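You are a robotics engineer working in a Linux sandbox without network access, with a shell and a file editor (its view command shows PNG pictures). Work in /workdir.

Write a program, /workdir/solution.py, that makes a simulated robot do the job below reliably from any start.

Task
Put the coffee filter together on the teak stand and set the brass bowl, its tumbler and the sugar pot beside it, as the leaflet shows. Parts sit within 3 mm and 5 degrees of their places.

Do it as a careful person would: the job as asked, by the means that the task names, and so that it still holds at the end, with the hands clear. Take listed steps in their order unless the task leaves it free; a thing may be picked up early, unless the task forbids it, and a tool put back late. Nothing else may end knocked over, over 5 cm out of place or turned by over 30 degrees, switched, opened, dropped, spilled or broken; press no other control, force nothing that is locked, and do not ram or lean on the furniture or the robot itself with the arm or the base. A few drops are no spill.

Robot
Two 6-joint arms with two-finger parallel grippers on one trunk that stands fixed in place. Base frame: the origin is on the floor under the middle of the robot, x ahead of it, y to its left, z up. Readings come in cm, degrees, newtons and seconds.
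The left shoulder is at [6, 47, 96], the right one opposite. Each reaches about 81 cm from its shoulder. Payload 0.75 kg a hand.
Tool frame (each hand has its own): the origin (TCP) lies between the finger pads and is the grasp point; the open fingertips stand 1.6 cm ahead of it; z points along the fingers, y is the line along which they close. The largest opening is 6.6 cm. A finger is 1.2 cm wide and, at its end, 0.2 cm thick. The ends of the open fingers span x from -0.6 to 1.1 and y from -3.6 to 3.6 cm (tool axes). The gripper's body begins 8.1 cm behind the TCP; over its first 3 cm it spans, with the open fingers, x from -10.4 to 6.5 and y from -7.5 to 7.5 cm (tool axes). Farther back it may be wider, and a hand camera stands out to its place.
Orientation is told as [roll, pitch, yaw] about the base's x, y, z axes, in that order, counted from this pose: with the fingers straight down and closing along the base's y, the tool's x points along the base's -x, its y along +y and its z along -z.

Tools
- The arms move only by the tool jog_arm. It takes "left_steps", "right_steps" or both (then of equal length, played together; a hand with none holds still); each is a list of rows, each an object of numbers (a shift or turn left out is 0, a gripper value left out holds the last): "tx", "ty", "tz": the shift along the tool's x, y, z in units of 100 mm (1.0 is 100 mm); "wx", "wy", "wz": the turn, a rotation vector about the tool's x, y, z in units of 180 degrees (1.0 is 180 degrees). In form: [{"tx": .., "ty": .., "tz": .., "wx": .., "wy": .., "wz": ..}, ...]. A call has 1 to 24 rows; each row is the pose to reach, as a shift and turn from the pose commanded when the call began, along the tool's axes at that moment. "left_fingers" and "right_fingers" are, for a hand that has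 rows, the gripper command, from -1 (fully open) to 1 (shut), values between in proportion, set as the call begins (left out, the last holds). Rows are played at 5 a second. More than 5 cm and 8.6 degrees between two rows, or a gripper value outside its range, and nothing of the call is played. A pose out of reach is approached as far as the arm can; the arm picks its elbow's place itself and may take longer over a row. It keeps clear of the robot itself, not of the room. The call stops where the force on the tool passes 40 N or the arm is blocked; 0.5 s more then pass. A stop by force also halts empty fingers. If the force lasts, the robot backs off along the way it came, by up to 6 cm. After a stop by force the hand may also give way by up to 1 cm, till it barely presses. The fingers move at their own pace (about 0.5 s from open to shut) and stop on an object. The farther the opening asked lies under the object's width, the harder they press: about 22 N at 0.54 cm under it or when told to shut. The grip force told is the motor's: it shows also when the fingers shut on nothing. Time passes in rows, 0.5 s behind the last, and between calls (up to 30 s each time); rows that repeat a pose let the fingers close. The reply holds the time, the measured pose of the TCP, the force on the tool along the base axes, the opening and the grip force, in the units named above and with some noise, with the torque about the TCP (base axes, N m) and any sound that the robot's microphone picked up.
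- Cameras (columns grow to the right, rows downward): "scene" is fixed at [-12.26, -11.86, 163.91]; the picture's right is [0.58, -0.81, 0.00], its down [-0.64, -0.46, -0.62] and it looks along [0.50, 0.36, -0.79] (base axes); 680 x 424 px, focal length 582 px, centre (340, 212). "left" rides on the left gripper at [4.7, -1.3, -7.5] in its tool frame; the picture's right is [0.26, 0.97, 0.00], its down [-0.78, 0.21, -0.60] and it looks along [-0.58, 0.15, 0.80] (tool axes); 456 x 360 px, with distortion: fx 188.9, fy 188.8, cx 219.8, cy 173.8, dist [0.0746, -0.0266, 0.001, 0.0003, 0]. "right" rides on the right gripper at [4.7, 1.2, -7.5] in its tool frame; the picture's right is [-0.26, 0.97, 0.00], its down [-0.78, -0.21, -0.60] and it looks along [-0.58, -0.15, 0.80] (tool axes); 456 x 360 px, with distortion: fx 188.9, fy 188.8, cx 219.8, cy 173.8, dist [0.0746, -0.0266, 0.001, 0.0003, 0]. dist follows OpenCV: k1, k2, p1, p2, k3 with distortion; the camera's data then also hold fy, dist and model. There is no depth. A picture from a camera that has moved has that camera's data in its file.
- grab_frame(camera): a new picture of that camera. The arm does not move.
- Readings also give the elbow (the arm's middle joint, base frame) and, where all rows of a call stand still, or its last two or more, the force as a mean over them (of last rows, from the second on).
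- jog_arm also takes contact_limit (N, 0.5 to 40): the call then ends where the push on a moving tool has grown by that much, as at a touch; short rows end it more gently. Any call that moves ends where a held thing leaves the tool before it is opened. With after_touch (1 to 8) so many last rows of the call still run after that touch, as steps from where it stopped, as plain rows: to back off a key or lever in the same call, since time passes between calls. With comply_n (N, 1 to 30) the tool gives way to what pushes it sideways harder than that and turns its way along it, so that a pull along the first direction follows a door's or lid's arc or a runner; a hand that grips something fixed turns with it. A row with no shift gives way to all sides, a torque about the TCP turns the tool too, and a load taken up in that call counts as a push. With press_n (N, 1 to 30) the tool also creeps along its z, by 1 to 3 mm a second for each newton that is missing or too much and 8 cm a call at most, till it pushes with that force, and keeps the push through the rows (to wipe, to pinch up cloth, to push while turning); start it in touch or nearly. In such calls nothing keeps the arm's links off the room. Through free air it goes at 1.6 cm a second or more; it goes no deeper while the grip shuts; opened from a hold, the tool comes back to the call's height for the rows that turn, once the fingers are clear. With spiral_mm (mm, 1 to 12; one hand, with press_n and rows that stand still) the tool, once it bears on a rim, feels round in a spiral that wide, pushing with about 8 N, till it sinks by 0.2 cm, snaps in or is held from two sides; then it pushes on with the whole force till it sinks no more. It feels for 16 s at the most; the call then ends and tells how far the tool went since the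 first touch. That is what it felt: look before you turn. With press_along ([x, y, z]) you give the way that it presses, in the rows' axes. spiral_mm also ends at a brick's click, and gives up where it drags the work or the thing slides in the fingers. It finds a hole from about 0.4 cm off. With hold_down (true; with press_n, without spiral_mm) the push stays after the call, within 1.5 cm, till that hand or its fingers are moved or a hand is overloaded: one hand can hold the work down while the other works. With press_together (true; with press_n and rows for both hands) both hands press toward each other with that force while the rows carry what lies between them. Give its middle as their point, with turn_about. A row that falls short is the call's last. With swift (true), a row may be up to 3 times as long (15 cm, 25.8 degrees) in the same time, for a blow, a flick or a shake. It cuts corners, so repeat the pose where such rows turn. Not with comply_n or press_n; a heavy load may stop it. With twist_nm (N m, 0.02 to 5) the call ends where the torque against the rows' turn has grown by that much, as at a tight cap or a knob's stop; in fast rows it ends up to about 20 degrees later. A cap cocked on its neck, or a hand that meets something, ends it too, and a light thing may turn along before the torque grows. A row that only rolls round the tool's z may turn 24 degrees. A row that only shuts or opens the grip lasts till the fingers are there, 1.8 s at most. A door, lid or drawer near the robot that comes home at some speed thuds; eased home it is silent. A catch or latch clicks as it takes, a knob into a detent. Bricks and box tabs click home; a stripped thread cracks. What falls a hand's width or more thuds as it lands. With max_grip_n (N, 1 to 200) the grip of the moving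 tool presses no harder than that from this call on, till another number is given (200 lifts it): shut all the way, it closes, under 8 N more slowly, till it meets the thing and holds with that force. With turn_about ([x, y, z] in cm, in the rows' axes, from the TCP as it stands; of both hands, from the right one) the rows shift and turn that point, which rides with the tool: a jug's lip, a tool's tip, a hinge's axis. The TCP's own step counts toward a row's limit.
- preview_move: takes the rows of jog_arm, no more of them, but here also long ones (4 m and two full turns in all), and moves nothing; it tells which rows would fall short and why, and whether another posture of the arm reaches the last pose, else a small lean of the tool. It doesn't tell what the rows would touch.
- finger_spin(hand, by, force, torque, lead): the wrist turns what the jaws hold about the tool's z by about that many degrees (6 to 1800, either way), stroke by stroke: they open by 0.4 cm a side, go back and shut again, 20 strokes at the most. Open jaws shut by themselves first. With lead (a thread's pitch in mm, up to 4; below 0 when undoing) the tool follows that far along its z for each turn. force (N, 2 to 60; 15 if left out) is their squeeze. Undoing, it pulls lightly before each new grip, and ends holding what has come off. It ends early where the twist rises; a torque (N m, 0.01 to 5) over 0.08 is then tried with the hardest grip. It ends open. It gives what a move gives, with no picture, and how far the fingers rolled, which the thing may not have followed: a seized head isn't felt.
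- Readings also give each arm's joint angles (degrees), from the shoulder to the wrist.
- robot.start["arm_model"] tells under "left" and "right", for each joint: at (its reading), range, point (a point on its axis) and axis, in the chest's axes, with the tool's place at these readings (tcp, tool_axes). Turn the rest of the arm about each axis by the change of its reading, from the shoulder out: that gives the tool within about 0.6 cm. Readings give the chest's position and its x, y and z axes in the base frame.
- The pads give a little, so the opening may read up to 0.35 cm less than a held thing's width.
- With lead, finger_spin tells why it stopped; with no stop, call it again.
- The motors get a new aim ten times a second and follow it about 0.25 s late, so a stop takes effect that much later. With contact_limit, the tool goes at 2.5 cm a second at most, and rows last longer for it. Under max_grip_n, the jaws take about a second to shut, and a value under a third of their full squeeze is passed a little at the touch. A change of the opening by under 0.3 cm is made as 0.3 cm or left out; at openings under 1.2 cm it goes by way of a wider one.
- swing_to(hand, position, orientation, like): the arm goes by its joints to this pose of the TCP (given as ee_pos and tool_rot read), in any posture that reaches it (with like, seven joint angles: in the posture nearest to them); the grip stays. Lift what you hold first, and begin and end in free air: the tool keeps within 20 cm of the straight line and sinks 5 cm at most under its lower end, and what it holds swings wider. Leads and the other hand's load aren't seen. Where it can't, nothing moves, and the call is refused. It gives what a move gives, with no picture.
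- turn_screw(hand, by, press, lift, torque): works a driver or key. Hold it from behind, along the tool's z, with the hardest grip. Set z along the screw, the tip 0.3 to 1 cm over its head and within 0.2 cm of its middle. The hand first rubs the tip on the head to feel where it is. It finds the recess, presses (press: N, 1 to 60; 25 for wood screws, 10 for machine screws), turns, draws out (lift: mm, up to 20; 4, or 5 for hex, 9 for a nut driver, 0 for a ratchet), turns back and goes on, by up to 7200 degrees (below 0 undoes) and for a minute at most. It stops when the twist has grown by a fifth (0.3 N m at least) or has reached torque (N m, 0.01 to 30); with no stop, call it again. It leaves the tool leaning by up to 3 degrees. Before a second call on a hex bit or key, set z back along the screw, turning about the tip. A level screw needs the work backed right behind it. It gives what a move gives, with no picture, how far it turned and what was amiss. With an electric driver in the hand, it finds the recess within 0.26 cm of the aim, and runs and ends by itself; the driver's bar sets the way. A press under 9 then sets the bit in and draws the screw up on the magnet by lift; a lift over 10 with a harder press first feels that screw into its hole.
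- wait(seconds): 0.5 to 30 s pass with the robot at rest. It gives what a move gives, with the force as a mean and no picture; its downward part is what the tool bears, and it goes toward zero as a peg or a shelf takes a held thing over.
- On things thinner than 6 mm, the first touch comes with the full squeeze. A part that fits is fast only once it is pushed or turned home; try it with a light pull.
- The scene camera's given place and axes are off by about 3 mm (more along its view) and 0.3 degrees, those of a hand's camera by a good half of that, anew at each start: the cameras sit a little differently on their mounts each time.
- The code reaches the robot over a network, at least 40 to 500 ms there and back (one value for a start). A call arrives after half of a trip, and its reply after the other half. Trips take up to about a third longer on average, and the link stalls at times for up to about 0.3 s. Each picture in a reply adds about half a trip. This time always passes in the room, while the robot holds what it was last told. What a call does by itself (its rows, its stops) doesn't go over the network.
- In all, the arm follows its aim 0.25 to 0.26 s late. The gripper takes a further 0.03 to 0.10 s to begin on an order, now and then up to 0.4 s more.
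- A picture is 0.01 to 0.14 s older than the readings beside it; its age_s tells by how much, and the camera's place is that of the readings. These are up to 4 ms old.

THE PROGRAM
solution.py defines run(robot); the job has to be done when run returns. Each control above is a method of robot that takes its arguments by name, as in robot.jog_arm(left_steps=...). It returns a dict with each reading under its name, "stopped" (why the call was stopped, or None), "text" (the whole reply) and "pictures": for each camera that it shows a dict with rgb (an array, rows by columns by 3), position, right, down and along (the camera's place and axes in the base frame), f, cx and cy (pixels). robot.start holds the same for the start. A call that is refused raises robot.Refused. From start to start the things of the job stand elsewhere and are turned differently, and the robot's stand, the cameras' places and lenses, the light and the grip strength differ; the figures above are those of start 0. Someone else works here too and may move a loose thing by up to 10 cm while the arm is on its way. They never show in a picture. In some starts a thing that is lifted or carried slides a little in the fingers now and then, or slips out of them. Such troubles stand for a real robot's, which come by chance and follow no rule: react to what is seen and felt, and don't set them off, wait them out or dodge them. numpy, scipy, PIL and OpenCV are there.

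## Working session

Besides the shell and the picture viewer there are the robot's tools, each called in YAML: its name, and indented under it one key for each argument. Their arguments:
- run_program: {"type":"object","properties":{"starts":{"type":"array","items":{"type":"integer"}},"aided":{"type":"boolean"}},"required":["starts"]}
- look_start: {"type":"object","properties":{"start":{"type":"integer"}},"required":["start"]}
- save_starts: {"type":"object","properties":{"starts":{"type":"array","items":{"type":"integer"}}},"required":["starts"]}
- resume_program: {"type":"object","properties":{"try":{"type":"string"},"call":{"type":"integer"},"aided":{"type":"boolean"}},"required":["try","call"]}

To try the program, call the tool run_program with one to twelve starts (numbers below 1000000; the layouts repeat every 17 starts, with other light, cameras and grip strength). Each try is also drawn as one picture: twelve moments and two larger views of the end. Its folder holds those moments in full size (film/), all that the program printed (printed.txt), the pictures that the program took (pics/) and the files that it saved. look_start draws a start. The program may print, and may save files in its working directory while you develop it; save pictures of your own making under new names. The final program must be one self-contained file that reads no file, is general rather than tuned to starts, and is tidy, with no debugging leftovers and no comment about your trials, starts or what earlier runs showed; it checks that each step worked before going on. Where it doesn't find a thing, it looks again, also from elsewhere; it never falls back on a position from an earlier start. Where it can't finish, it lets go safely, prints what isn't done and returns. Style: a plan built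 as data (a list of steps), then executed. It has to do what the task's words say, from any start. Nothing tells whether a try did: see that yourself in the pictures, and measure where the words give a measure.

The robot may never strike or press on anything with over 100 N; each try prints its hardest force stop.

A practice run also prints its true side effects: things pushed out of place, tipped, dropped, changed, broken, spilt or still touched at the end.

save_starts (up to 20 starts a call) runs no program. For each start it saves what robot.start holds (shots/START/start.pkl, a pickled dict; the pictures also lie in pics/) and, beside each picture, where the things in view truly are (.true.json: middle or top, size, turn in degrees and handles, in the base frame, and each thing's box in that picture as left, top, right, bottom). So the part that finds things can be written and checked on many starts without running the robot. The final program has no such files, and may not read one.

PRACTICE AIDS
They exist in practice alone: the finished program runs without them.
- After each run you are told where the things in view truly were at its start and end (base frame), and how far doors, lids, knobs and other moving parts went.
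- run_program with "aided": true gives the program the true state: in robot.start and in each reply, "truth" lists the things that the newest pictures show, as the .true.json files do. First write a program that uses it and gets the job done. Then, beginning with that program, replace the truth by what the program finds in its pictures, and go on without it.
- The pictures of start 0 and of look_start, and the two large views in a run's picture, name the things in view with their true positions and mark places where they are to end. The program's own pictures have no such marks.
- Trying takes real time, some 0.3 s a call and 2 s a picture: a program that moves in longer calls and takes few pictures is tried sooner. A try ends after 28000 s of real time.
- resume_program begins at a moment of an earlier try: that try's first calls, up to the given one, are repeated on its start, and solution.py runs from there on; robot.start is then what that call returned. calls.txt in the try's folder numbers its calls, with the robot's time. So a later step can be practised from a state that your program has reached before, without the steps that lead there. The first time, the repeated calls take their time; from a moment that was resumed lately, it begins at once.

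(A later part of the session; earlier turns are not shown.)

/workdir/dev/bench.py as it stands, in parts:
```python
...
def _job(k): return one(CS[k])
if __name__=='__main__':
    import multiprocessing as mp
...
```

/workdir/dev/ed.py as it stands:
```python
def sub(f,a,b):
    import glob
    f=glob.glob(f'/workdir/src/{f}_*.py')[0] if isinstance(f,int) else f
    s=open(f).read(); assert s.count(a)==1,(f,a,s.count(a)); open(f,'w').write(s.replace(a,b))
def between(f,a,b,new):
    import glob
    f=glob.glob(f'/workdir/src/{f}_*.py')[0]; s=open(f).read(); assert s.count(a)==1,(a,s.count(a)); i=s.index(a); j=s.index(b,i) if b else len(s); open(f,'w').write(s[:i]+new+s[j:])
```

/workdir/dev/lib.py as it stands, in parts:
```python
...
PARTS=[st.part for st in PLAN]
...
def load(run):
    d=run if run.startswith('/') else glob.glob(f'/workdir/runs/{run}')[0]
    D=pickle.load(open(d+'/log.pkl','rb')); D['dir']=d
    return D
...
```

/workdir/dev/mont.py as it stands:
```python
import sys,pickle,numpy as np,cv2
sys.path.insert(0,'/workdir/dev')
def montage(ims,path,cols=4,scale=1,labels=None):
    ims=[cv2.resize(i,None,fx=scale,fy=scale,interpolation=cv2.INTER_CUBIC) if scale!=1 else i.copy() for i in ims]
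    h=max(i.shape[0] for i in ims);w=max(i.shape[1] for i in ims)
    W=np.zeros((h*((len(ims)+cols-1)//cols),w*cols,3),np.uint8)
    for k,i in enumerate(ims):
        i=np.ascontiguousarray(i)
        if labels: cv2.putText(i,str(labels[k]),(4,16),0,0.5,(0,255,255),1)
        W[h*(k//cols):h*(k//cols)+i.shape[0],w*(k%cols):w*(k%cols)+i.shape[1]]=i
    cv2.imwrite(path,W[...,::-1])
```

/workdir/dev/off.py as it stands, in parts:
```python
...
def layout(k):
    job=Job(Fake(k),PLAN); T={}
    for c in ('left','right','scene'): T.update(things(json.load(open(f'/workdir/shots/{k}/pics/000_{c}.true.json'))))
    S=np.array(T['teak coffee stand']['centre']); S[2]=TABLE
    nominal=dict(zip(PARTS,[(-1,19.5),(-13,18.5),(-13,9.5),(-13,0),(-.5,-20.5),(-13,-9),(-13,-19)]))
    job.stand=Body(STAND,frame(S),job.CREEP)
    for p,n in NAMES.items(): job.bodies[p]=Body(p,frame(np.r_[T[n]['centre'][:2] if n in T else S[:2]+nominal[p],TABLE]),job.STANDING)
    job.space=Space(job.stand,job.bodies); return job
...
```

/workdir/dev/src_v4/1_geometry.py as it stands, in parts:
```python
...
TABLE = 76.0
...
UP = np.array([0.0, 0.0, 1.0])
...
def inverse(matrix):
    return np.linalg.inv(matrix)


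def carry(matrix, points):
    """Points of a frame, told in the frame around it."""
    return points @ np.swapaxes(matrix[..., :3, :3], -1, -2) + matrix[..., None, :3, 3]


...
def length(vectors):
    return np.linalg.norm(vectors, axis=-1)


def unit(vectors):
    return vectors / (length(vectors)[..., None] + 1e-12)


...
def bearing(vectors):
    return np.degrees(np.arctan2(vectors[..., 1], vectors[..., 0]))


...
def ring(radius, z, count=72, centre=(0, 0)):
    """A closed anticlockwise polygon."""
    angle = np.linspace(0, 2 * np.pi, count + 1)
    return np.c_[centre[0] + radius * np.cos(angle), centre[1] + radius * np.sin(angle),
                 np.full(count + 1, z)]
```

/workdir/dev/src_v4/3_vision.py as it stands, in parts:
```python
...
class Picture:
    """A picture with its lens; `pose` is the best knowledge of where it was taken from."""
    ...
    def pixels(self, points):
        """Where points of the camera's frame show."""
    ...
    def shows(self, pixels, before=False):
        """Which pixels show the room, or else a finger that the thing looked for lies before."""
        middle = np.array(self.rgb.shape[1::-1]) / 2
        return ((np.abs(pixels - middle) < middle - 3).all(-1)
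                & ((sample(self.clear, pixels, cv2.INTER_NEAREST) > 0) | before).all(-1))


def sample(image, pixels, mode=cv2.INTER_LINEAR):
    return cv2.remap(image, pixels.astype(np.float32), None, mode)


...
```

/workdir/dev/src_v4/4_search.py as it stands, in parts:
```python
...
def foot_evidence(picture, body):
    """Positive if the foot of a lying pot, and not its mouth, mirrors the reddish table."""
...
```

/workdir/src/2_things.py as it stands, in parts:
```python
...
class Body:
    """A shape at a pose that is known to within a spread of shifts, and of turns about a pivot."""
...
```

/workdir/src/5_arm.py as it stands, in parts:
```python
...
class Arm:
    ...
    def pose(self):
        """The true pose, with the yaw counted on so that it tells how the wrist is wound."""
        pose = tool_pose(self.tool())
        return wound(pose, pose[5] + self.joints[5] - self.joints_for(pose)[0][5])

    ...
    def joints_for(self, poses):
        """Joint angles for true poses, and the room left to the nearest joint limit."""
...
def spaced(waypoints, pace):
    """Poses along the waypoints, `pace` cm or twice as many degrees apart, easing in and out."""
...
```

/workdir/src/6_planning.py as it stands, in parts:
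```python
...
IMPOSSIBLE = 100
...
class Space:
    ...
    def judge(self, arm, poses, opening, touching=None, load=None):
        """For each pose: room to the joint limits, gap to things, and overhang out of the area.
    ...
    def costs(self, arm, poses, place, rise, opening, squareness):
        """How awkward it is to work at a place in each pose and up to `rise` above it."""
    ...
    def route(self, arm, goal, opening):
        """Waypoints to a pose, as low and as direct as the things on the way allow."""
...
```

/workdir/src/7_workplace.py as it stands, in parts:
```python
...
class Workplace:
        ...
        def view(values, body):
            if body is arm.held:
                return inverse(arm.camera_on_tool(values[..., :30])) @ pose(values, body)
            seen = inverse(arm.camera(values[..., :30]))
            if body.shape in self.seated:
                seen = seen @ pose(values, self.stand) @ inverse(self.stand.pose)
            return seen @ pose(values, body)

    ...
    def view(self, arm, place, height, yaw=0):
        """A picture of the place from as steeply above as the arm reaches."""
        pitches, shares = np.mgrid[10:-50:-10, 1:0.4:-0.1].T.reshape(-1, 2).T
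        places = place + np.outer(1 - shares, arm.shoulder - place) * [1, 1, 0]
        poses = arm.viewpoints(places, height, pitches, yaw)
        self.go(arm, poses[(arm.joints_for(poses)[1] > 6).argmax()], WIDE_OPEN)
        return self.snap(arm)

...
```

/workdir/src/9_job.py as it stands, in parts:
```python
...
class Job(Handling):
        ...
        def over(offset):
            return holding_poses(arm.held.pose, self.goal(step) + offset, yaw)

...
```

```bash
cd /workdir; cat src/9_job*; cat dev/build.sh dev/logger.py dev/x3.py dev/x4.py dev/st.py dev/ed.py
```

```text
# --------------------------------------------------------------------------------------- job

class Job(Handling):
    """Carries out a plan, looking round anew and trying again after every setback."""
    SETBACKS = 8
    # From the middle of a seat, where a part is tried until it goes in, and how near it must end.
    TRIALS = [(np.zeros(3), 0.16), *((trial, 0.25) for trial in (0 * UP, *ring(0.15, 0, 4)[:-1]))]
    TOLERANCE = 0.27

    def __init__(self, robot, plan):
        super().__init__(robot)
        self.plan = plan

    def undone(self):
        return [step for step in self.plan if step.part not in self.seated]

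    def marks(self, step):
        """Where the part's foot belongs by the stand, and where by its seat."""
        y = STAND.recesses[step.recess][0]
        marks = carry(self.stand.pose, np.array([[0, y, step.level]] * 2))
        if step.seat:
            marks[1, :2] = self.bodies[step.seat].place[:2]
        return marks

    def goal(self, step):
        return self.marks(step).mean(0)

    def rise(self, step):
        """How far above its goal a part is first held: a seat's rim is given a wide berth."""
        if step.seat:
            return self.bodies[step.seat].place[2] + step.seat.height + 3 - self.goal(step)[2]
        return step.depth + HEADROOM

    def fits_seat(self, step, pose, tolerance):
        off = pose[:3, 3] - self.marks(step)
        if length(off[0]) < 2: note('   off', off[0], off[1], tilt_of(pose))
        return (abs(off[0, 2]) < max(0.28, 0.16 * step.depth) and tilt_of(pose) < 3.5
                and length(off[:, :2]).max() < tolerance)

    def approve(self, arm, step):
        """Counts a part that was just sighted as seated if it is.

        The line of sight to its rim is surer than how far off the rim is, which the seat tells.
        """
        part, body, level = step.part, self.bodies[step.part], self.goal(step)[2]
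        rim = body.place + part.rings[0][1] * body.pose[:3, 2]
        sight, foot = rim - arm.camera(arm.errors)[:3, 3], rim - part.rings[0][1] * UP
        foot[:2] += sight[:2] * (level - foot[2]) / sight[2]
        if self.fits_seat(step, frame(foot, body.pose[:3, :3]), self.TOLERANCE):
            self.bodies[part] = Body(part, frame(np.r_[foot[:2], level]), self.SEATED)
            self.seated.add(part)
        return part in self.seated

    def seating(self, step, arm, load):
        """The lowest cost of seating a load, and the pose for that."""
        return self.space.without(step.part).best_pose(
            arm, load.pose, self.goal(step), self.rise(step), load.grip.slack, 0.5)

    def sure_seating(self, step, arm, load):
        cost, pose = self.seating(step, arm, load)
        if cost > IMPOSSIBLE or tilt_of(inverse(load.grasped) @ load.pose) > 15:
            raise Trouble(f'the {step.part.name} cannot be seated as it is held')
        return cost, pose

    def check_over_seat(self, arm, step):
        """Measures the load and its seat in one picture, and tells the load's frame."""
        if self.check_load(arm, [step.seat] if step.seat else [])[STAND].refuted:
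            raise Trouble('the stand is not where it was')
        return arm.tool() @ arm.held.pose

    def put_down(self, arm, step):
        """Carries the load to its seat and lowers it, trying round the middle till it goes in."""
        def over(offset):
            return holding_poses(arm.held.pose, self.goal(step) + offset, yaw)

        yaw = self.bring(arm, partial(self.sure_seating, step), self.rise(step))[5]
        self.check_over_seat(arm, step)
        drift, start = np.zeros(3), step.depth + 0.35
        for trial, tolerance in self.TRIALS:
            aim = trial * bool(step.depth) - drift
            arm.settle(over(aim + start * UP), 0.15, 2, arm.held.place)
            self.check_over_seat(arm, step)
            miss = arm.settle(over(aim + start * UP), 0.06, 6, arm.held.place)
            arm.lower(over(aim), start)
            now = self.check_over_seat(arm, step)
            note('seat', miss, aim)
            if self.fits_seat(step, now, tolerance):
                return
            drift = 0.5 * np.clip(now[:3, 3] - self.goal(step) - aim, -0.2, 0.2) * [1, 1, 0]
        raise Trouble(f'the {step.part.name} does not go into its seat')

    def place(self, step):
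        """One step of the plan."""
        if step.part not in self.bodies:
            raise Trouble(f'the {step.part.name} is not to be seen')
        if self.bodies[step.part].shape is not step.part:
            self.stand_aside(step.part, self.bodies[step.part].place, may_make_room=True)
            raise Trouble(f'the {step.part.name} had to be stood up')
        arm = self.reach_for(step.part, partial(self.seating, step))
        if not self.approve(arm, step):
            self.pick_up()
            self.put_down(arm, step)
            self.let_go()
            self.sight(arm, step.part)
            if not self.approve(arm, step):
                raise Trouble(f'the {step.part.name} does not sit right')

    def view_goal(self, step):
        """A picture from straight over a step's goal, and the arm that took it."""
        arm = self.arm_for(self.goal(step))
        picture = self.view(arm, self.goal(step) + step.part.height * UP, 25)
        self.locate(arm, picture)
        return arm, picture

    def found_at_goal(self, step):
        """Looks for a part at its goal, seated or not."""
        part, (arm, picture) = step.part, self.view_goal(step)
        near = length(TopView.grid - self.goal(step)[:2]) < 1.5
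        scores = np.where(near, self.likeness([picture], part, step.level), -1)
        note('inspect', part.name, arm.anchored, scores.max())
        if not arm.anchored or scores.max() < 0.75 * part.sure:
            return False
        cell = np.unravel_index(scores.argmax(), scores.shape)
        self.bodies[part] = Body(part, frame(TopView.points(step.level)[cell]), self.PERCHED)
        fits = self.measure(arm, picture, [part])
        note('   ', told(fits))
        if fits[part].match < 0.5:
            del self.bodies[part]
        return part in self.bodies

    def review(self):
        """Looks at the topmost seated part in each recess; tells whether all are still there."""
        before = len(self.seated)
        for recess in reversed(STAND.recesses):
            for step in reversed(self.plan):
                if step.recess == recess and step.part in self.seated:
                    fits = self.measure(*self.view_goal(step), [step.part])
                    note('review', told(fits))
                    if not fits[step.part].refuted:
                        break
                    self.seated.remove(step.part)
        return len(self.seated) == before

    def look_round(self):
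        """Finds out how everything stands, at the start and after a setback."""
        self.free_hand()
        if self.stand is None:
            for arm in self.arms[::-1]:
                self.draw_back(arm)
            self.working = None
            self.find_stand()
        for arm in self.arms:
            arm.doubt()
        step = self.undone()[0]
        if step.part in self.lifted:
            if self.found_at_goal(step):
                return
            self.review()
        pictures, missing = self.survey([step.part for step in self.undone()])
        if step.part in missing:
            self.find_fallen(pictures, step.part, [self.goal(step)])
        elif step.part in self.lifted:
            self.find_fallen(pictures, step.part, [self.bodies[step.part].place])

    def carry_out(self):
        setbacks, unsure = Counter(), True
        while self.undone() and max(setbacks.values(), default=0) < self.SETBACKS:
            try:
                if unsure:
                    self.look_round()
                unsure = False
                self.place(self.undone()[0])
                if not self.undone() and not self.review():
                    raise Trouble('a part is no longer in its place')
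            except (Trouble, self.robot.Refused) as trouble:
                print(f'Setback: {trouble}')
                note('SETBACK', trouble)
                setbacks[len(self.undone())] += 1
                unsure = True
        try:
            self.free_hand()
            self.park()
        except (Trouble, self.robot.Refused) as trouble:
            print(f'The hand could not be drawn clear: {trouble}')
        undone = ', '.join(step.part.name for step in self.undone())
        print(f'Not done: {undone}' if undone else 'All parts are in their places.')


def told(fits):
    return ' '.join(f'{shape.name[:5]} {fit.match:.2f}/{fit.count}' for shape, fit in fits.items())


def note(*items):
    print(*(np.round(item, 2) if isinstance(item, (float, np.ndarray)) else item for item in items))


def run(robot):
    Job(robot, PLAN).carry_out()
#!/bin/bash
cd /workdir; cat src/[0-9]*.py "$@" > solution.py; python -c "import ast;ast.parse(open('solution.py').read())"

import pickle as _pk, traceback as _tb
class _Log:
    def __init__(s, robot):
        s._r=robot; s.start=robot.start; s.Refused=robot.Refused; s.calls=[]
    def __getattr__(s, name):
        def call(**kw):
            try: r=getattr(s._r,name)(**kw)
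            except s.Refused as e:
                s.calls.append((name,kw,{'refused':str(e)})); raise
            k=dict(r); k['pictures']={c:{a:b for a,b in p.items() if a!='rgb'} for c,p in r.get('pictures',{}).items()}
            s.calls.append((name,kw,k)); return r
        return call
_run=run
_notes=[]; _LOG=[]
def note(*items): _notes.append(f'{len(_LOG[0].calls)} '+' '.join(str(np.round(i,2) if isinstance(i,(float,np.ndarray)) else i) for i in items))
np.set_printoptions(suppress=True,linewidth=200)
def run(robot):
    log=_Log(robot); _LOG.append(log)
    try: _run(log)
    except Exception: print(_tb.format_exc())
    finally: open('notes.txt','w').write('\n'.join(_notes)); _pk.dump(dict(start=robot.start,calls=log.calls),open('log.pkl','wb'))

_NAMES=dict(zip([s.part for s in PLAN],['empty lower pot','upper coffee pot','coffee plunger','filter lid','brass bowl','brass tumbler','sugar pot']))
def _truth(log,name):
    for n,k,r in reversed(log.calls):
        for t in r.get('truth') or []:
            if t['name']==name: return t
class _Drop(Job):
    """Practice only: opens the fingers once per part somewhere on its way, to try the recovery."""
    def bring(self,arm,choose,rise):
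        part=self.grasp.part
        if part in self.todo and self.grasp.load.shape is part and part is self.undone()[0].part:
            self.todo.remove(part)
            way=spaced([arm.pose(),*self.space.route(arm,raised(choose(arm,arm.held)[1],rise),arm.opening)],2.5)
            k=self.rng.integers(1,int(len(way)*.8)); arm.move(*way[:k+1])
            if self.rng.random()<self.tip and part is not BOWL:
                with suppress(Trouble):
                    p=arm.pose(); p[2]+=1; p[4]+=55 if part not in (LID,PLUNGER) else 70; arm.move(p,pace=2)
            t0=_truth(self.robot,_NAMES[part])
            with suppress(Trouble): arm.grip(min(6.6,arm.opening+2.5))
            with suppress(Trouble): arm.move(raised(arm.pose(),3))
            arm.grip(0); self.robot.wait(seconds=2); t=_truth(self.robot,_NAMES[part]); S=self.stand.place
            print('DROP',len(self.robot.calls),part.name,np.round(t0['centre']-S,1),'->',np.round(t['centre']-S,1),t['tilt'])
        return super().bring(arm,choose,rise)
def _run(robot):
    job=_Drop(robot,PLAN); job.rng=np.random.default_rng(int(robot.start['pictures']['scene']['rgb'].sum())); job.SETBACKS=6; job.tip=.6
    job.todo=[s.part for s in PLAN if job.rng.random()<.45]
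    job.carry_out()

_NAMES=dict(zip([s.part for s in PLAN],['empty lower pot','upper coffee pot','coffee plunger','filter lid','brass bowl','brass tumbler','sugar pot']))
def _truth(log,name):
    for n,k,r in reversed(log.calls):
        for t in r.get('truth') or []:
            if t['name']==name: return t
def _run(robot):
    """Practice only: lays pots down in known directions and looks at their ends."""
    job=Job(robot,PLAN); rng=np.random.default_rng(int(robot.start['pictures']['scene']['rgb'].sum())); out=[]
    job.look_round()
    off=np.array(_truth(robot,'teak coffee stand')['centre'])*[1,1,0]-job.stand.place*[1,1,0]
    try:
      for part,count in ((LOWER_POT,2),(UPPER_POT,2) if rng.random()<.5 else (SUGAR_POT,2)):
        for k in range(count):
          try:
            arm=job.reach_for(part,lambda arm,load:(abs(tilt_of(load.pose)-90)/10*(load.shape is not part),None),False); job.pick_up(); load=arm.held
            spot=job.space.free_spots(Turned('',None,None,[(4,0),(4,5)]),job.stand.place+[-9,rng.uniform(-15,15),0])[0][1]
            if rng.random()<.5 or load.shape is part: spot=job.stand.place+[0,rng.uniform(3,10)*(-1 if part is not LOWER_POT else 1),1.8]
            axis=unit(np.cross(UP,load.pose[2,:3])); yaws=bearing(spot-arm.shoulder)+np.arange(-120,121,10.); opts=[]
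            for sign in (1,-1):
                level=load.pose@inverse(part.tipped(72 if load.shape is part else 90,sign*axis)); poses=holding_poses(level,np.zeros(3),yaws)
                mid=(tool_frame(poses)@load.pose@np.r_[part.middle,1])[:,:3]; poses[:,:3]+=spot-mid*[1,1,0]
                c=job.space.costs(arm,poses,spot,2,6.6,0); far=np.abs(((poses[:,5]-arm.pose()[5])+180)%360-180)
                opts+=list(zip(c-far/20*(k>0)+rng.uniform(0,3,len(c)),poses))
            c,pose=min(opts,key=cost_of); print('lay',round(c,1),np.round(pose))
            if c>100: raise Trouble('no way to lay it')
            job.go(arm,raised(pose,1.5)); arm.lower(pose,1.5)
            up=(arm.tool()@load.pose)[:3,2]
            arm.grip(6.6); arm.held=job.grasp=None; arm.move(raised(arm.pose(),6)); robot.wait(seconds=2)
            job.bodies.pop(part,None)
            t=_truth(robot,_NAMES[part]); c=np.array(t['centre'])-off
            arm=job.arm_for(c); pics=[]
            for dx,dy in ((-3,-5),(-3,5)):
                pic=job.view(arm,c+[dx,dy,0],30); job.locate(arm,pic); pics.append(pic)
            t=_truth(robot,_NAMES[part]); c=np.array(t['centre'])-off
            if abs(t['tilt']-90)>30: print('not lying',t); break
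            gs=[]
            for h in range(-80,81,20):
                b=part.toppled.resting(np.r_[c[:2],76],t['tilt'],bearing(up)+h,[.5,.5,.15,1,1,10]); dz=c[2]-b.pivot[2]; b.pose=frame(dz*UP)@b.pose; b.pivot=b.pivot+dz*UP; gs.append(b)
            s,body=max([(job.try_out(pics,part,b),b) for b in gs],key=cost_of); body.spread=job.LYING; job.bodies[part]=body
            print(part.name,k,np.round(c-job.stand.place,1),t['tilt'],round(bearing(up)),round(bearing(body.pose[:3,2])),round(s,2))
            for sign in (1,-1):
                with suppress(Trouble):
                    arm,pic=job.view_end(body,sign); f=job.measure(arm,pic,[part]); pic.tag=(sign,f[body.shape].match); pic.body=body.pose; pics.append(pic)
            out.append((part.name,body.pose,[dict(vars(p),rgb=p.rgb.astype('uint8'),tone=None) for p in pics]))
          except Trouble as e:
            print('trouble',e)
            with suppress(Trouble): job.free_hand()
            job.survey([part])
    finally: _pk.dump(out,open('ends.pkl','wb'))
"""python st.py RUN: replays with its own code and tells about moves that do not reach"""
from lib import *
R=Replay(sys.argv[1]); src=open(R.D['dir']+'/solution.py').read()
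a=src.index('import pickle as _pk'); b=src.index('_NAMES=') if '_NAMES=' in src else len(src)
ns={'__name__':'x','_pk':type('P',(),{'dump':staticmethod(lambda *a:0)})}; exec(src[:a]+src[b:].replace("open('ends.pkl','wb')","0"),ns); ns['note']=ns['print']=lambda *a:0
class L:
    def __init__(s): s.start=R.start; s.Refused=R.Refused
    calls=property(lambda s:R.D['calls'][:R.i])
    def __getattr__(s,n): return getattr(R,n)
A=ns['Arm']; mv=A.move; seen=[]
def move(self,*w,**k):
    try: return mv(self,*w,**k)
    except ns['Trouble'] as e:
        if 'reach' in str(e) and len(seen)<2:
            seen.append(1); print('call',R.i,'joints',self.joints.round(),'pose',self.pose().round(1)); print(np.round(w,1))
            poses=ns['spaced']([self.pose(),*w],6); j,room=self.joints_for(poses); print(np.c_[poses,j,room].round())
        raise
A.move=move
try: ns.get('_run',ns['run'])(L())
except BaseException as e: print(repr(e))
def sub(f,a,b):
    import glob
    f=glob.glob(f'/workdir/src/{f}_*.py')[0] if isinstance(f,int) else f
    s=open(f).read(); assert s.count(a)==1,(f,a,s.count(a)); open(f,'w').write(s.replace(a,b))
def between(f,a,b,new):
    import glob
    f=glob.glob(f'/workdir/src/{f}_*.py')[0]; s=open(f).read(); assert s.count(a)==1,(a,s.count(a)); i=s.index(a); j=s.index(b,i) if b else len(s); open(f,'w').write(s[:i]+new+s[j:])
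```

```bash
cd /workdir/dev; export OMP_NUM_THREADS=1 OPENBLAS_NUM_THREADS=1; cat lib.py; ls ../runs | tail -30; (timeout 500 python st.py 026_start4 > /tmp/st4.txt 2>&1 &) ; timeout 500 python st.py 026_start9 > /tmp/st9.txt 2>&1; sleep 2; cat /tmp/st4.txt /tmp/st9.txt
```

```text
import glob,pickle,sys,json
sys.path.insert(0,'/workdir/dev')
from mont import montage
for f in sorted(glob.glob('/workdir/src/[0-9]*.py')): exec(compile(open(f).read(),f,'exec'))
PARTS=[st.part for st in PLAN]
NAMES=dict(zip(PARTS,['empty lower pot','upper coffee pot','coffee plunger','filter lid','brass bowl','brass tumbler','sugar pot']))
np.set_printoptions(precision=2,suppress=True,linewidth=200)
_solve=EdgeFit.solve
def _keep(self,values,cov,*a):
    out=_solve(self,values,cov,*a); self.v0,self.c0,self.out=values,cov,out; return out
EdgeFit.solve=_keep
def overlay(fits,s=2,gamma=.7):
    fits=list(fits.values()) if isinstance(fits,dict) else [fits]; p=fits[0].picture
    im=cv2.resize(((p.rgb/255.)**gamma*255*(0.6+0.4*p.clear.min(-1)[...,None])).astype('uint8'),None,fx=s,fy=s,interpolation=cv2.INTER_CUBIC)
    for fit in fits:
        root=np.zeros((len(fit.v0),1)); fit.linearise(fit.out[0],root)
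        if not len(fit.at): continue
        fit.refine(1.5,np.zeros(1))
        for u,k in zip(fit.at,fit.support):
            cv2.circle(im,tuple(((u+0.5)*s-0.5).round().astype(int)),1,(0,255,0) if k>0 else (255,0,255),-1)
    return im
def things(t):
    t=t['things'] if isinstance(t,dict) else t
    return {x['name']:x for x in t}
def load(run):
    d=run if run.startswith('/') else glob.glob(f'/workdir/runs/{run}')[0]
    D=pickle.load(open(d+'/log.pkl','rb')); D['dir']=d
    return D
def pic_data(D,i):
    name,kw,r=D['calls'][i]; c=kw['camera']; p=dict(r['pictures'][c]); k=sum(x[0]=='grab_frame' for x in D['calls'][:i]); p['rgb']=cv2.imread(sorted(glob.glob(D['dir']+'/pics/*.png'),key=lambda f:int(f.split('/')[-1].split('_')[0]))[3+k])[...,::-1].copy(); return p
class End(BaseException): pass
class Replay:
    class Refused(Exception): pass
    def __init__(s,run): s.D=load(run); s.start=s.D['start']; s.i=0
    def __getattr__(s,name):
        def call(**kw):
            if s.i>=len(s.D['calls']): raise End('log ends')
            n,k,r=s.D['calls'][s.i]
            if n!=name: raise End(f'diverged at {s.i}: {n} vs {name}')
            r=dict(r)
            if n=='grab_frame': r['pictures']={k['camera']:pic_data(s.D,s.i)}
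            s.i+=1
            if 'refused' in r: raise s.Refused(r['refused'])
            return r
        return call
021_start13
021_start2
021_start4
021_start9
022_start0
022_start14
022_start3
022_start4
022_start6
022_start8
023_start200
023_start201
023_start202
023_start203
023_start204
023_start205
023_start206
023_start207
023_start208
023_start209
024_start6
024_start8
025_start6
025_start8
026_start0
026_start14
026_start2
026_start4
026_start7
026_start9
call 36 joints [ 60.  50.  59. -44.  82. -72.] pose [  45.     6.6   86.9   -0.1   46.  -145.9]
[[  45.     6.6  106.    -0.1   46.  -145.9]
 [  34.1    2.5  106.     0.   -10.     0. ]
 [  34.1    2.5  106.     0.   -10.     0. ]]
[[  45.    7.   88.   -0.   46. -146.   60.   49.   59.  -44.   83.  -73.   21.]
 [  45.    7.   91.   -0.   46. -146.   60.   47.   57.  -44.   85.  -76.   23.]
 [  45.    7.   96.   -0.   46. -146.   60.   44.   51.  -43.   91.  -82.   26.]
 [  45.    7.  102.   -0.   46. -146.   60.   44.   41.  -44.   98.  -89.   21.]
 [  45.    7.  105.   -0.   46. -146.   60.   46.   32.  -45.  103.  -95.   12.]
 [  45.    7.  106.   -0.   46. -146.   60.   48.   26.  -45.  106.  -98.    6.]
 [  45.    7.  106.   -0.   45. -144.   60.   55.   11.  -46.  112. -102.   -9.]
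 [  44.    6.  106.   -0.   43. -138.   59.   56.   10.  -44.  118.  -97.  -90.]
 [  44.    6.  106.   -0.   39. -127.   59.   55.   10.  -38.  125.  -86.  -90.]
 [  43.    6.  106.   -0.   35. -116.   57.   55.   10.  -31.  130.  -73.  -90.]
 [  42.    5.  106.   -0.   31. -105.   56.   55.   10.  -23.  134.  -60.  -90.]
 [  41.    5.  106.   -0.   26.  -95.   55.   54.   10.  -16.  135.  -47.  -90.]
 [  40.    5.  106.   -0.   22.  -84.   54.   54.   10.  -10.  135.  -34.  -90.]
 [  40.    5.  106.   -0.   18.  -73.   53.   53.   10.   -4.  134.  -22.  -90.]
 [  39.    4.  106.   -0.   14.  -62.   52.   52.   10.    0.  132.   -9.  -90.]
 [  38.    4.  106.   -0.   10.  -51.   52.   51.   10.    3.  129.    3.  -90.]
 [  37.    4.  106.   -0.    6.  -40.   53.   50.   10.    4.  126.   15.  -90.]
 [  36.    3.  106.   -0.    1.  -30.   54.   51.    8.    3.  124.   26.  -90.]
 [  36.    3.  106.   -0.   -3.  -19.   56.   39.   30.    1.  110.   38.   10.]
 [  35.    3.  106.   -0.   -7.   -8.   58.   35.   38.   -3.  104.   50.   18.]
 [  34.    3.  106.   -0.   -9.   -2.   59.   33.   41.   -5.  102.   57.   21.]
 [  34.    3.  106.    0.  -10.    0.   60.   33.   41.   -6.  102.   59.   21.]
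 [  34.    3.  106.    0.  -10.    0.   60.   33.   41.   -6.  102.   59.   21.]]
KeyError(<x.Part object at 0x7f16cb9f1550>)
call 75 joints [ 59.  50.  48. -33. 110. 123.] pose [ 41.6  12.3  92.    0.  -44.7  66.3]
[[ 41.6  12.3 110.    0.  -44.7  66.3]
 [ 25.   27.  110.    0.    0.    0. ]
 [ 25.   27.  110.    0.    0.    0. ]]
[[ 42.  12.  93.   0. -45.  66.  59.  49.  47. -34. 112. 122.  14.]
 [ 42.  12.  96.   0. -45.  66.  59.  49.  43. -35. 116. 119.  10.]
 [ 42.  12. 101.   0. -45.  66.  59.  49.  32. -38. 123. 112.   3.]
 [ 42.  12. 106.   0. -45.  66.  59.  46.  30. -39. 127. 109. -90.]
 [ 42.  12. 109.   0. -45.  66.  59.  51.  14. -44. 135. 101. -90.]
 [ 42.  12. 110.   0. -45.  66.  59.  51.  14. -44. 136. 100. -90.]
 [ 41.  13. 110.   0. -43.  64.  60.  49.  15. -43. 134.  99. -90.]
 [ 40.  14. 110.   0. -40.  59.  60.  40.  30. -39. 127. 100.  -1.]
 [ 38.  16. 110.   0. -34.  51.  60.  24.  56. -31. 113. 103.  13.]
 [ 35.  18. 110.   0. -28.  42.  60.  13.  70. -25. 104.  98.  22.]
 [ 33.  20. 110.   0. -22.  33.  59.   4.  80. -20.  99.  91.  27.]
 [ 31.  22. 110.   0. -16.  24.  58.  -3.  87. -14.  95.  82.  31.]
 [ 29.  24. 110.   0. -11.  16.  55.  -9.  93.  -7.  95.  71.  31.]
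 [ 27.  25. 110.   0.  -5.   7.  53. -13.  97.  -2.  96.  60.  30.]
 [ 26.  27. 110.   0.  -1.   2.  51. -15.  99.   2.  98.  54.  28.]
 [ 25.  27. 110.   0.   0.   0.  51. -16.  99.   3.  99.  52.  27.]
 [ 25.  27. 110.   0.   0.   0.  51. -16.  99.   3.  99.  52.  27.]]
call 77 joints [ 59.  50.  48. -33. 110. 123.] pose [ 41.6  12.3  92.    0.  -44.7  66.3]
[[ 41.6  12.3 110.    0.  -44.7  66.3]
 [ 25.   27.  110.    0.    0.    0. ]
 [ 25.   27.  110.    0.    0.    0. ]]
[[ 42.  12.  93.   0. -45.  66.  59.  49.  47. -34. 112. 122.  14.]
 [ 42.  12.  96.   0. -45.  66.  59.  49.  43. -35. 116. 119.  10.]
 [ 42.  12. 101.   0. -45.  66.  59.  49.  32. -38. 123. 112.   3.]
 [ 42.  12. 106.   0. -45.  66.  59.  46.  30. -39. 127. 109. -90.]
 [ 42.  12. 109.   0. -45.  66.  59.  51.  14. -44. 135. 101. -90.]
 [ 42.  12. 110.   0. -45.  66.  59.  51.  14. -44. 136. 100. -90.]
 [ 41.  13. 110.   0. -43.  64.  60.  49.  15. -43. 134.  99. -90.]
 [ 40.  14. 110.   0. -40.  59.  60.  40.  30. -39. 127. 100.  -1.]
 [ 38.  16. 110.   0. -34.  51.  60.  24.  56. -31. 113. 103.  13.]
 [ 35.  18. 110.   0. -28.  42.  60.  13.  70. -25. 104.  98.  22.]
 [ 33.  20. 110.   0. -22.  33.  59.   4.  80. -20.  99.  91.  27.]
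 [ 31.  22. 110.   0. -16.  24.  58.  -3.  87. -14.  95.  82.  31.]
 [ 29.  24. 110.   0. -11.  16.  55.  -9.  93.  -7.  95.  71.  31.]
 [ 27.  25. 110.   0.  -5.   7.  53. -13.  97.  -2.  96.  60.  30.]
 [ 26.  27. 110.   0.  -1.   2.  51. -15.  99.   2.  98.  54.  28.]
 [ 25.  27. 110.   0.   0.   0.  51. -16.  99.   3.  99.  52.  27.]
 [ 25.  27. 110.   0.   0.   0.  51. -16.  99.   3.  99.  52.  27.]]
Trouble('the left arm does not reach')
```

```bash
cd /workdir/dev; cat p1.py off.py; ls ../shots
```

```text
from off import *
for k in map(int,sys.argv[1:]):
    job=layout(k); out=[]; t=time.time()
    for step in PLAN:
        p=step.part; g=job.space.best_grasp(job.arms,p,partial(job.seating,step)); arm=g.arm
        job.grasp=g; pose=job.grasp_pose(2); arm.joints=arm.joints_for(pose)[0]; arm.held=g.load; del job.bodies[p]
        c,goal=job.seating(step,arm,g.load); w=job.space.route(arm,raised(goal,job.rise(step)),g.load.grip.width)
        foot=(tool_frame(w[0])@g.load.pose)[2,3]-TABLE
        out.append(f'{g.cost:4.1f}{arm.side[0]}{pose[4]:4.0f}{pose[5]:4.0f} r{g.load.shape.grips.index(g.load.grip)} h{foot:4.1f}'); arm.held=None; seat(job,step)
    print(f'{k:2}','|'.join(out),f'{time.time()-t:.0f}s')
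from lib import *
import time
class Fake:
    class Refused(Exception): pass
    def __init__(s,k): s.start=pickle.load(open(f'/workdir/shots/{k}/start.pkl','rb'))
def layout(k):
    job=Job(Fake(k),PLAN); T={}
    for c in ('left','right','scene'): T.update(things(json.load(open(f'/workdir/shots/{k}/pics/000_{c}.true.json'))))
    S=np.array(T['teak coffee stand']['centre']); S[2]=TABLE
    nominal=dict(zip(PARTS,[(-1,19.5),(-13,18.5),(-13,9.5),(-13,0),(-.5,-20.5),(-13,-9),(-13,-19)]))
    job.stand=Body(STAND,frame(S),job.CREEP)
    for p,n in NAMES.items(): job.bodies[p]=Body(p,frame(np.r_[T[n]['centre'][:2] if n in T else S[:2]+nominal[p],TABLE]),job.STANDING)
    job.space=Space(job.stand,job.bodies); return job
def seat(job,step):
    job.bodies[step.part]=Body(step.part,frame(job.goal(step)),job.SEATED); job.seated.add(step.part)
0
1
10
11
12
13
14
15
16
2
3
4
5
6
7
8
9
```

```bash
cd /workdir/dev; export OMP_NUM_THREADS=1 OPENBLAS_NUM_THREADS=1; cat > p2.py <<'EOF'
"""route stress test: from/to slanted poses"""
from off import *
rng=np.random.default_rng(int(sys.argv[1])); bad=0; n=0; gaps=[]; T=time.time(); over=[]
for k in (0,4,8,11):
    job=layout(k)
    for trial in range(int(sys.argv[2])):
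        arm=job.arms[rng.integers(2)]
        def slanted():
            while True:
                spot=job.space.spots[rng.integers(len(job.space.spots))]
                m=60; poses=np.c_[np.tile(spot[:2],(m,1)),TABLE+rng.uniform(6,17,m),np.zeros(m),rng.uniform(-65,65,m),bearing(spot-arm.shoulder)+rng.uniform(-120,120,m)]
                c=job.space.costs(arm,poses,None,0,6.6,0)
                if (c<25).any(): return poses[rng.choice(np.flatnonzero(c<25))]
                if rng.random()<.2: return None
        def survey():
            opts=[v for v in job.SURVEY if job.arms[v[0]] is arm]; side,x,y,h,yaw=opts[rng.integers(len(opts))]
            got=[]; job.go=lambda a,p,o:got.append(p); job.snap=lambda a:0
            job.view(arm,carry(job.stand.pose,np.array([[x,y,3]]))[0],h,yaw); return got[0]
        a=slanted(); b=[slanted,survey,lambda:arm.gate][rng.integers(3)]()
        if a is None or b is None: continue
        if rng.random()<.3: a,b=b,a
        arm.joints=arm.joints_for(a)[0]
        w=job.space.route(arm,b,6.6); poses=spaced([arm.pose(),*w],3); j,room=arm.joints_for(poses); n+=1
        _,gap,oh=job.space.judge(arm,poses,6.6); gaps.append(gap.min()-min(gap[0],gap[-1],1)); over.append(oh.max()-max(oh[0],oh[-1]))
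        if room.min()<-12 or (np.clip(j,*arm.limits.T)!=j).any():
            bad+=1; print(k,arm.side,a.round(),b.round(),room.min())
        elif gaps[-1]<-.5 or over[-1]>1.5: print('  tight',k,arm.side,a.round(),b.round(),round(gaps[-1],1),round(over[-1],1),round(room.min()))
print(bad,'of',n,np.percentile(gaps,[0,1,5]),np.percentile(over,[95,99,100]),f'{(time.time()-T)/n:.2f}s each')
EOF
timeout 550 python p2.py 1 40
```

```text
0 right [ 45.   2.  91.   0. -57. -12.] [ 45.   4.  85.   0. -61.  69.] -36.23745471498792
0 right [ 48.  -4.  84.   0. -10. -26.] [ 25. -27. 110.   0.   0.   0.] -90.0
4 left [  42.   -3.   84.    0.   -8. -100.] [ 25.  27. 110.   0.   0.   0.] -90.0
8 right [ 25. -27. 110.   0.   0.   0.] [38.  3. 87.  0.  1. 36.] -90.0
8 right [ 38.   5.  86.   0.  42. -47.] [ 47.  16.  92.   0. -56.  50.] -90.0
5 of 152 [0.   0.   0.16] [0.01 0.47 0.6 ] 0.18s each
```

```bash
cd /workdir/dev; export OMP_NUM_THREADS=1 OPENBLAS_NUM_THREADS=1; python - <<'EOF'
from ed import *
between(6,"    def route(self, arm, goal, opening):",None,'''    def route(self, arm, goal, opening):
        """Waypoints to a pose, as low and as direct as the things on the way allow.

        To reach high, the hand may have to come nearer to the shoulder, or to give up its slant.
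        """
        ends = np.array([arm.pose(), goal])
        _, gaps, overhangs = self.judge(arm, ends, opening, load=arm.held)
        floor, options = ends[:, 2].max(), []
        for height in np.arange(floor, max(floor, 111) + 0.1, 1.5):
            for inward, slant in ((0, 1), (4, 1), (9, 1), (4, 0), (16, 0)):
                tops = ends * [1, 1, 0, slant, slant, 1]
                tops[:, :2] -= inward * unit(ends[:, :2] - arm.shoulder[:2])
                tops[:, 2] = height
                poses = spaced([ends[0], *tops, goal], 2)
                room, gap, overhang = self.judge(arm, poses, opening, load=arm.held)
                needed = (gaps + 0.4 * length(poses[:, None, :2] - ends[:, :2])).min(1).clip(max=2)
                fault = (IMPOSSIBLE * (room.min() < 2) + 5 * max(0, (needed - gap).max() - 0.2)
                         + 3 * max(0, overhang.max() - overhangs.max() - 0.2))
                if fault == 0:
                    return [*tops, goal]
                options.append((fault + 0.01 * (height + inward), [*tops, goal]))
        return min(options, key=cost_of)[1]

''')
EOF
(timeout 550 python p2.py 1 40 > /tmp/a.txt &); timeout 550 python p2.py 2 80; cat /tmp/a.txt
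```

```text
0 of 294 [0. 0. 0.] [0.   0.04 0.35] 0.16s each
0 right [ 45.   2.  91.   0. -57. -12.] [ 45.   4.  85.   0. -61.  69.] -36.23745471498792
8 right [ 38.   5.  86.   0.  42. -47.] [ 47.  16.  92.   0. -56.  50.] -90.0
2 of 152 [0.   0.   0.15] [0.   0.47 0.6 ] 0.20s each
```

```bash
cd /workdir/dev; export OMP_NUM_THREADS=1 OPENBLAS_NUM_THREADS=1; python - <<'EOF'
from ed import *
sub(6,'''                         + 3 * max(0, overhang.max() - overhangs.max() - 0.2))
''','''                         + 3 * max(0, overhang.max() - overhangs.max() - 0.2)
                         + 10 * (arm.loaded and not slant))
''')
EOF
(timeout 550 python p2.py 3 200 > /tmp/a.txt &); timeout 550 python p2.py 4 200; sleep 5; cat /tmp/a.txt
```

```text
4 left [ 42.   0.  90.   0. -63. -45.] [  39.   -5.   87.    0.  -55. -106.] -32.47178420206896
  tight 4 left [ 28.  24.  88.   0.  41. -38.] [ 33.  20. 107.   0.  10.  25.] 3.2 2.0 29
  tight 4 left [ 28.  21.  89.   0.  61. -78.] [ 39.  24.  87.   0. -40.  41.] 2.1 1.7 10
1 of 748 [0. 0. 0.] [0.   0.56 1.96] 0.16s each
```

```bash
cd /workdir/dev; export OMP_NUM_THREADS=1 OPENBLAS_NUM_THREADS=1; cat > e1.py <<'EOF'
from lib import *
def pic(d):
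    p=Picture.__new__(Picture); p.__dict__.update(d); p.rgb=p.rgb.astype(np.float32); p.tone=cv2.GaussianBlur(np.sqrt(p.rgb+4),(0,0),.6); return p
P={p.name:p for p in PARTS}
def samples():
    for f in sorted(glob.glob('/workdir/runs/0*/ends.pkl')):
        for name,pose,pics in pickle.load(open(f,'rb')):
            yield f.split('/')[-2],P[name],pose,[pic(d) for d in pics]
if __name__=='__main__':
    ims=[]
    for run,part,pose,pics in samples():
        for p in pics:
            body=Body(part.toppled,getattr(p,'body',pose),0); view=inverse(p.pose)@body.pose; eye=inverse(view)[:3,3]; out=[]
            for z,o in ((0,-1),(part.height,1)):
                facing=o*unit(eye-z*UP)[2]
                px=p.pixels(carry(view,ring(part.radius/2,z,8)))[None]
                if facing>.15 and p.shows(px).all():
                    r,g,b=np.median(sample(p.rgb,px)[0],0); out.append(f'{"foot" if o<0 else "mouth"} f{facing:.2f} rg {(r-g)/(r+3):.2f} rgb {r:.0f} {g:.0f} {b:.0f}')
            if hasattr(p,'tag'):
                c=p.pixels(carry(view,part.middle[None]))[0].astype(int); im=cv2.getRectSubPix(p.rgb,(130,130),tuple(map(float,c)))
                im=cv2.resize(((im/255)**.7*255).astype('uint8'),None,fx=1.6,fy=1.6,interpolation=cv2.INTER_CUBIC); cv2.putText(im,(out[0][:11] if out else '-'),(2,12),0,.45,(0,255,0)); ims.append(im)
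            print(run,part.name,round(pose[2,3]-TABLE,1),getattr(p,'tag',''),out,round(foot_evidence(p,body),3))
    while len(ims)%7: ims.append(ims[0]*0)
    cv2.imwrite('../pics/ends.png',np.vstack([np.hstack(ims[i:i+7]) for i in range(0,len(ims),7)])[...,::-1])
EOF
python e1.py
```

```text
025_start6 lower pot 4.4  ['mouth f0.38 rg -0.25 rgb 40 51 65'] 0.139
025_start6 lower pot 4.4  [] 0
025_start6 lower pot 4.4 (12, 17, np.float32(0.604479)) ['mouth f0.41 rg -0.28 rgb 39 51 60'] 0.163
025_start6 lower pot 4.4 (19, 17, np.float32(0.6428715)) ['mouth f0.62 rg -0.19 rgb 38 46 52'] 0.226
025_start6 lower pot 4.4 (12, 12, np.float32(0.6490944)) ['mouth f0.51 rg -0.21 rgb 38 46 54'] 0.183
025_start6 lower pot 2.5  [] 0
025_start6 lower pot 2.5  [] 0
025_start6 lower pot 2.5 (12, 17, np.float32(0.7066996)) ['mouth f0.38 rg -0.28 rgb 39 51 63'] 0.147
025_start6 lower pot 2.5 (19, 17, np.float32(0.7455242)) ['mouth f0.59 rg -0.20 rgb 39 47 57'] 0.215
025_start6 lower pot 2.5 (12, 12, np.float32(0.72125936)) ['mouth f0.47 rg -0.26 rgb 42 53 65'] 0.186
025_start6 upper pot 4.3  ['mouth f0.35 rg -0.25 rgb 17 22 26'] 0.121
025_start6 upper pot 4.3  [] 0
025_start6 upper pot 4.3 (12, 17, np.float32(0.6211375)) ['mouth f0.39 rg -0.17 rgb 27 32 37'] 0.109
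025_start6 upper pot 4.3 (19, 17, np.float32(0.65550685)) ['mouth f0.58 rg 0.05 rgb 18 17 16'] 0.065
025_start6 upper pot 4.3 (12, 12, np.float32(0.59647226)) ['mouth f0.47 rg -0.09 rgb 22 24 28'] 0.105
025_start8 lower pot 2.7  [] 0
025_start8 lower pot 2.7  [] 0
025_start8 lower pot 2.7 (12, 17, np.float32(0.5209126)) ['mouth f0.38 rg -0.16 rgb 54 64 78'] 0.101
025_start8 lower pot 2.7 (19, 17, np.float32(0.6399812)) ['mouth f0.57 rg -0.14 rgb 69 79 94'] 0.172
025_start8 lower pot 2.7 (12, 12, np.float32(0.5382273)) ['mouth f0.47 rg -0.17 rgb 55 65 77'] 0.141
025_start8 lower pot 2.6  [] 0
025_start8 lower pot 2.6  [] 0
025_start8 lower pot 2.6 (12, 17, np.float32(0.64527273)) ['mouth f0.37 rg -0.13 rgb 66 75 91'] 0.089
025_start8 lower pot 2.6 (19, 17, np.float32(0.7474849)) ['mouth f0.57 rg -0.11 rgb 58 65 76'] 0.152
025_start8 lower pot 2.6 (12, 12, np.float32(0.6529836)) ['mouth f0.46 rg -0.13 rgb 67 76 90'] 0.119
025_start8 lower pot 2.6  [] 0
025_start8 lower pot 2.6  [] 0
025_start8 lower pot 2.6 (12, 17, np.float32(0.6287638)) ['mouth f0.38 rg -0.10 rgb 59 66 80'] 0.079
025_start8 lower pot 2.6 (19, 17, np.float32(0.660093)) ['mouth f0.57 rg -0.13 rgb 60 69 80'] 0.164
025_start8 lower pot 2.6 (12, 12, np.float32(0.6422344)) ['mouth f0.46 rg -0.15 rgb 56 64 78'] 0.128
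026_start0 lower pot 4.5  [] 0
026_start0 lower pot 4.5  [] 0
026_start0 lower pot 4.5 (1, np.float32(0.7662856)) ['mouth f0.75 rg -0.06 rgb 61 65 65'] 0.207
026_start0 lower pot 4.5 (-1, np.float32(0.59114164)) ['foot f0.55 rg 0.26 rgb 68 50 35'] 0.057
026_start0 lower pot 4.2  ['foot f0.17 rg -0.01 rgb 102 103 98'] -0.01
026_start0 lower pot 4.2  [] 0
026_start0 lower pot 4.2 (1, np.float32(0.63193715)) ['mouth f0.31 rg -0.14 rgb 23 27 29'] 0.071
026_start0 lower pot 4.2 (-1, np.float32(0.69664115)) ['foot f0.77 rg 0.22 rgb 75 58 47'] 0.003
026_start14 lower pot 3.3  ['mouth f0.67 rg -0.12 rgb 52 59 65'] 0.21
026_start14 lower pot 3.3  ['mouth f0.36 rg 0.45 rgb 74 40 29'] -0.126
026_start14 lower pot 3.3 (1, np.float32(0.55692136)) ['mouth f0.89 rg -0.09 rgb 67 73 73'] 0.295
026_start14 lower pot 3.3 (-1, np.float32(0.53247476)) [] 0
026_start2 lower pot 3.7  ['mouth f0.44 rg -0.06 rgb 57 60 64'] 0.078
026_start2 lower pot 3.7  [] 0
026_start2 lower pot 3.7 (1, np.float32(0.7053103)) ['mouth f0.91 rg 0.01 rgb 104 103 98'] 0.224
026_start2 lower pot 3.7 (-1, np.float32(0.6235623)) [] 0
026_start2 upper pot 4.5  ['mouth f0.26 rg -0.01 rgb 49 49 50'] 0.022
026_start2 upper pot 4.5  ['mouth f0.22 rg 0.00 rgb 38 38 40'] 0.014
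026_start2 upper pot 4.5 (1, np.float32(0.6400008)) ['mouth f0.77 rg 0.42 rgb 18 9 5'] -0.154
026_start2 upper pot 4.5 (-1, np.float32(0.60007215)) [] 0
026_start2 upper pot 4.6  ['mouth f0.21 rg 0.24 rgb 69 52 45'] -0.038
026_start2 upper pot 4.6  [] 0
026_start2 upper pot 4.6 (1, np.float32(0.6033418)) ['mouth f0.61 rg 0.35 rgb 23 14 13'] -0.108
026_start2 upper pot 4.6 (-1, np.float32(0.62046504)) ['foot f0.62 rg 0.37 rgb 106 66 49'] 0.119
026_start7 lower pot 3.6  ['mouth f0.50 rg -0.13 rgb 41 47 56'] 0.135
026_start7 lower pot 3.6  [] 0
026_start7 lower pot 3.6 (1, np.float32(0.67699003)) ['mouth f0.89 rg -0.07 rgb 75 80 84'] 0.287
026_start7 lower pot 3.6 (-1, np.float32(0.5653867)) [] 0
026_start9 lower pot 4.4  [] 0
026_start9 lower pot 4.4  [] 0
026_start9 lower pot 4.4 (1, np.float32(0.73283327)) ['mouth f0.75 rg -0.05 rgb 59 62 62'] 0.194
026_start9 lower pot 4.4 (-1, np.float32(0.5655273)) ['foot f0.52 rg 0.23 rgb 61 46 34'] 0.046
026_start9 lower pot 4.7  ['foot f0.26 rg 0.05 rgb 73 69 66'] -0.005
026_start9 lower pot 4.7  [] 0
026_start9 lower pot 4.7 (1, np.float32(0.56638384)) ['mouth f0.20 rg -0.08 rgb 34 37 39'] 0.029
026_start9 lower pot 4.7 (-1, np.float32(0.6683258)) ['foot f0.89 rg 0.20 rgb 73 58 50'] -0.046
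```

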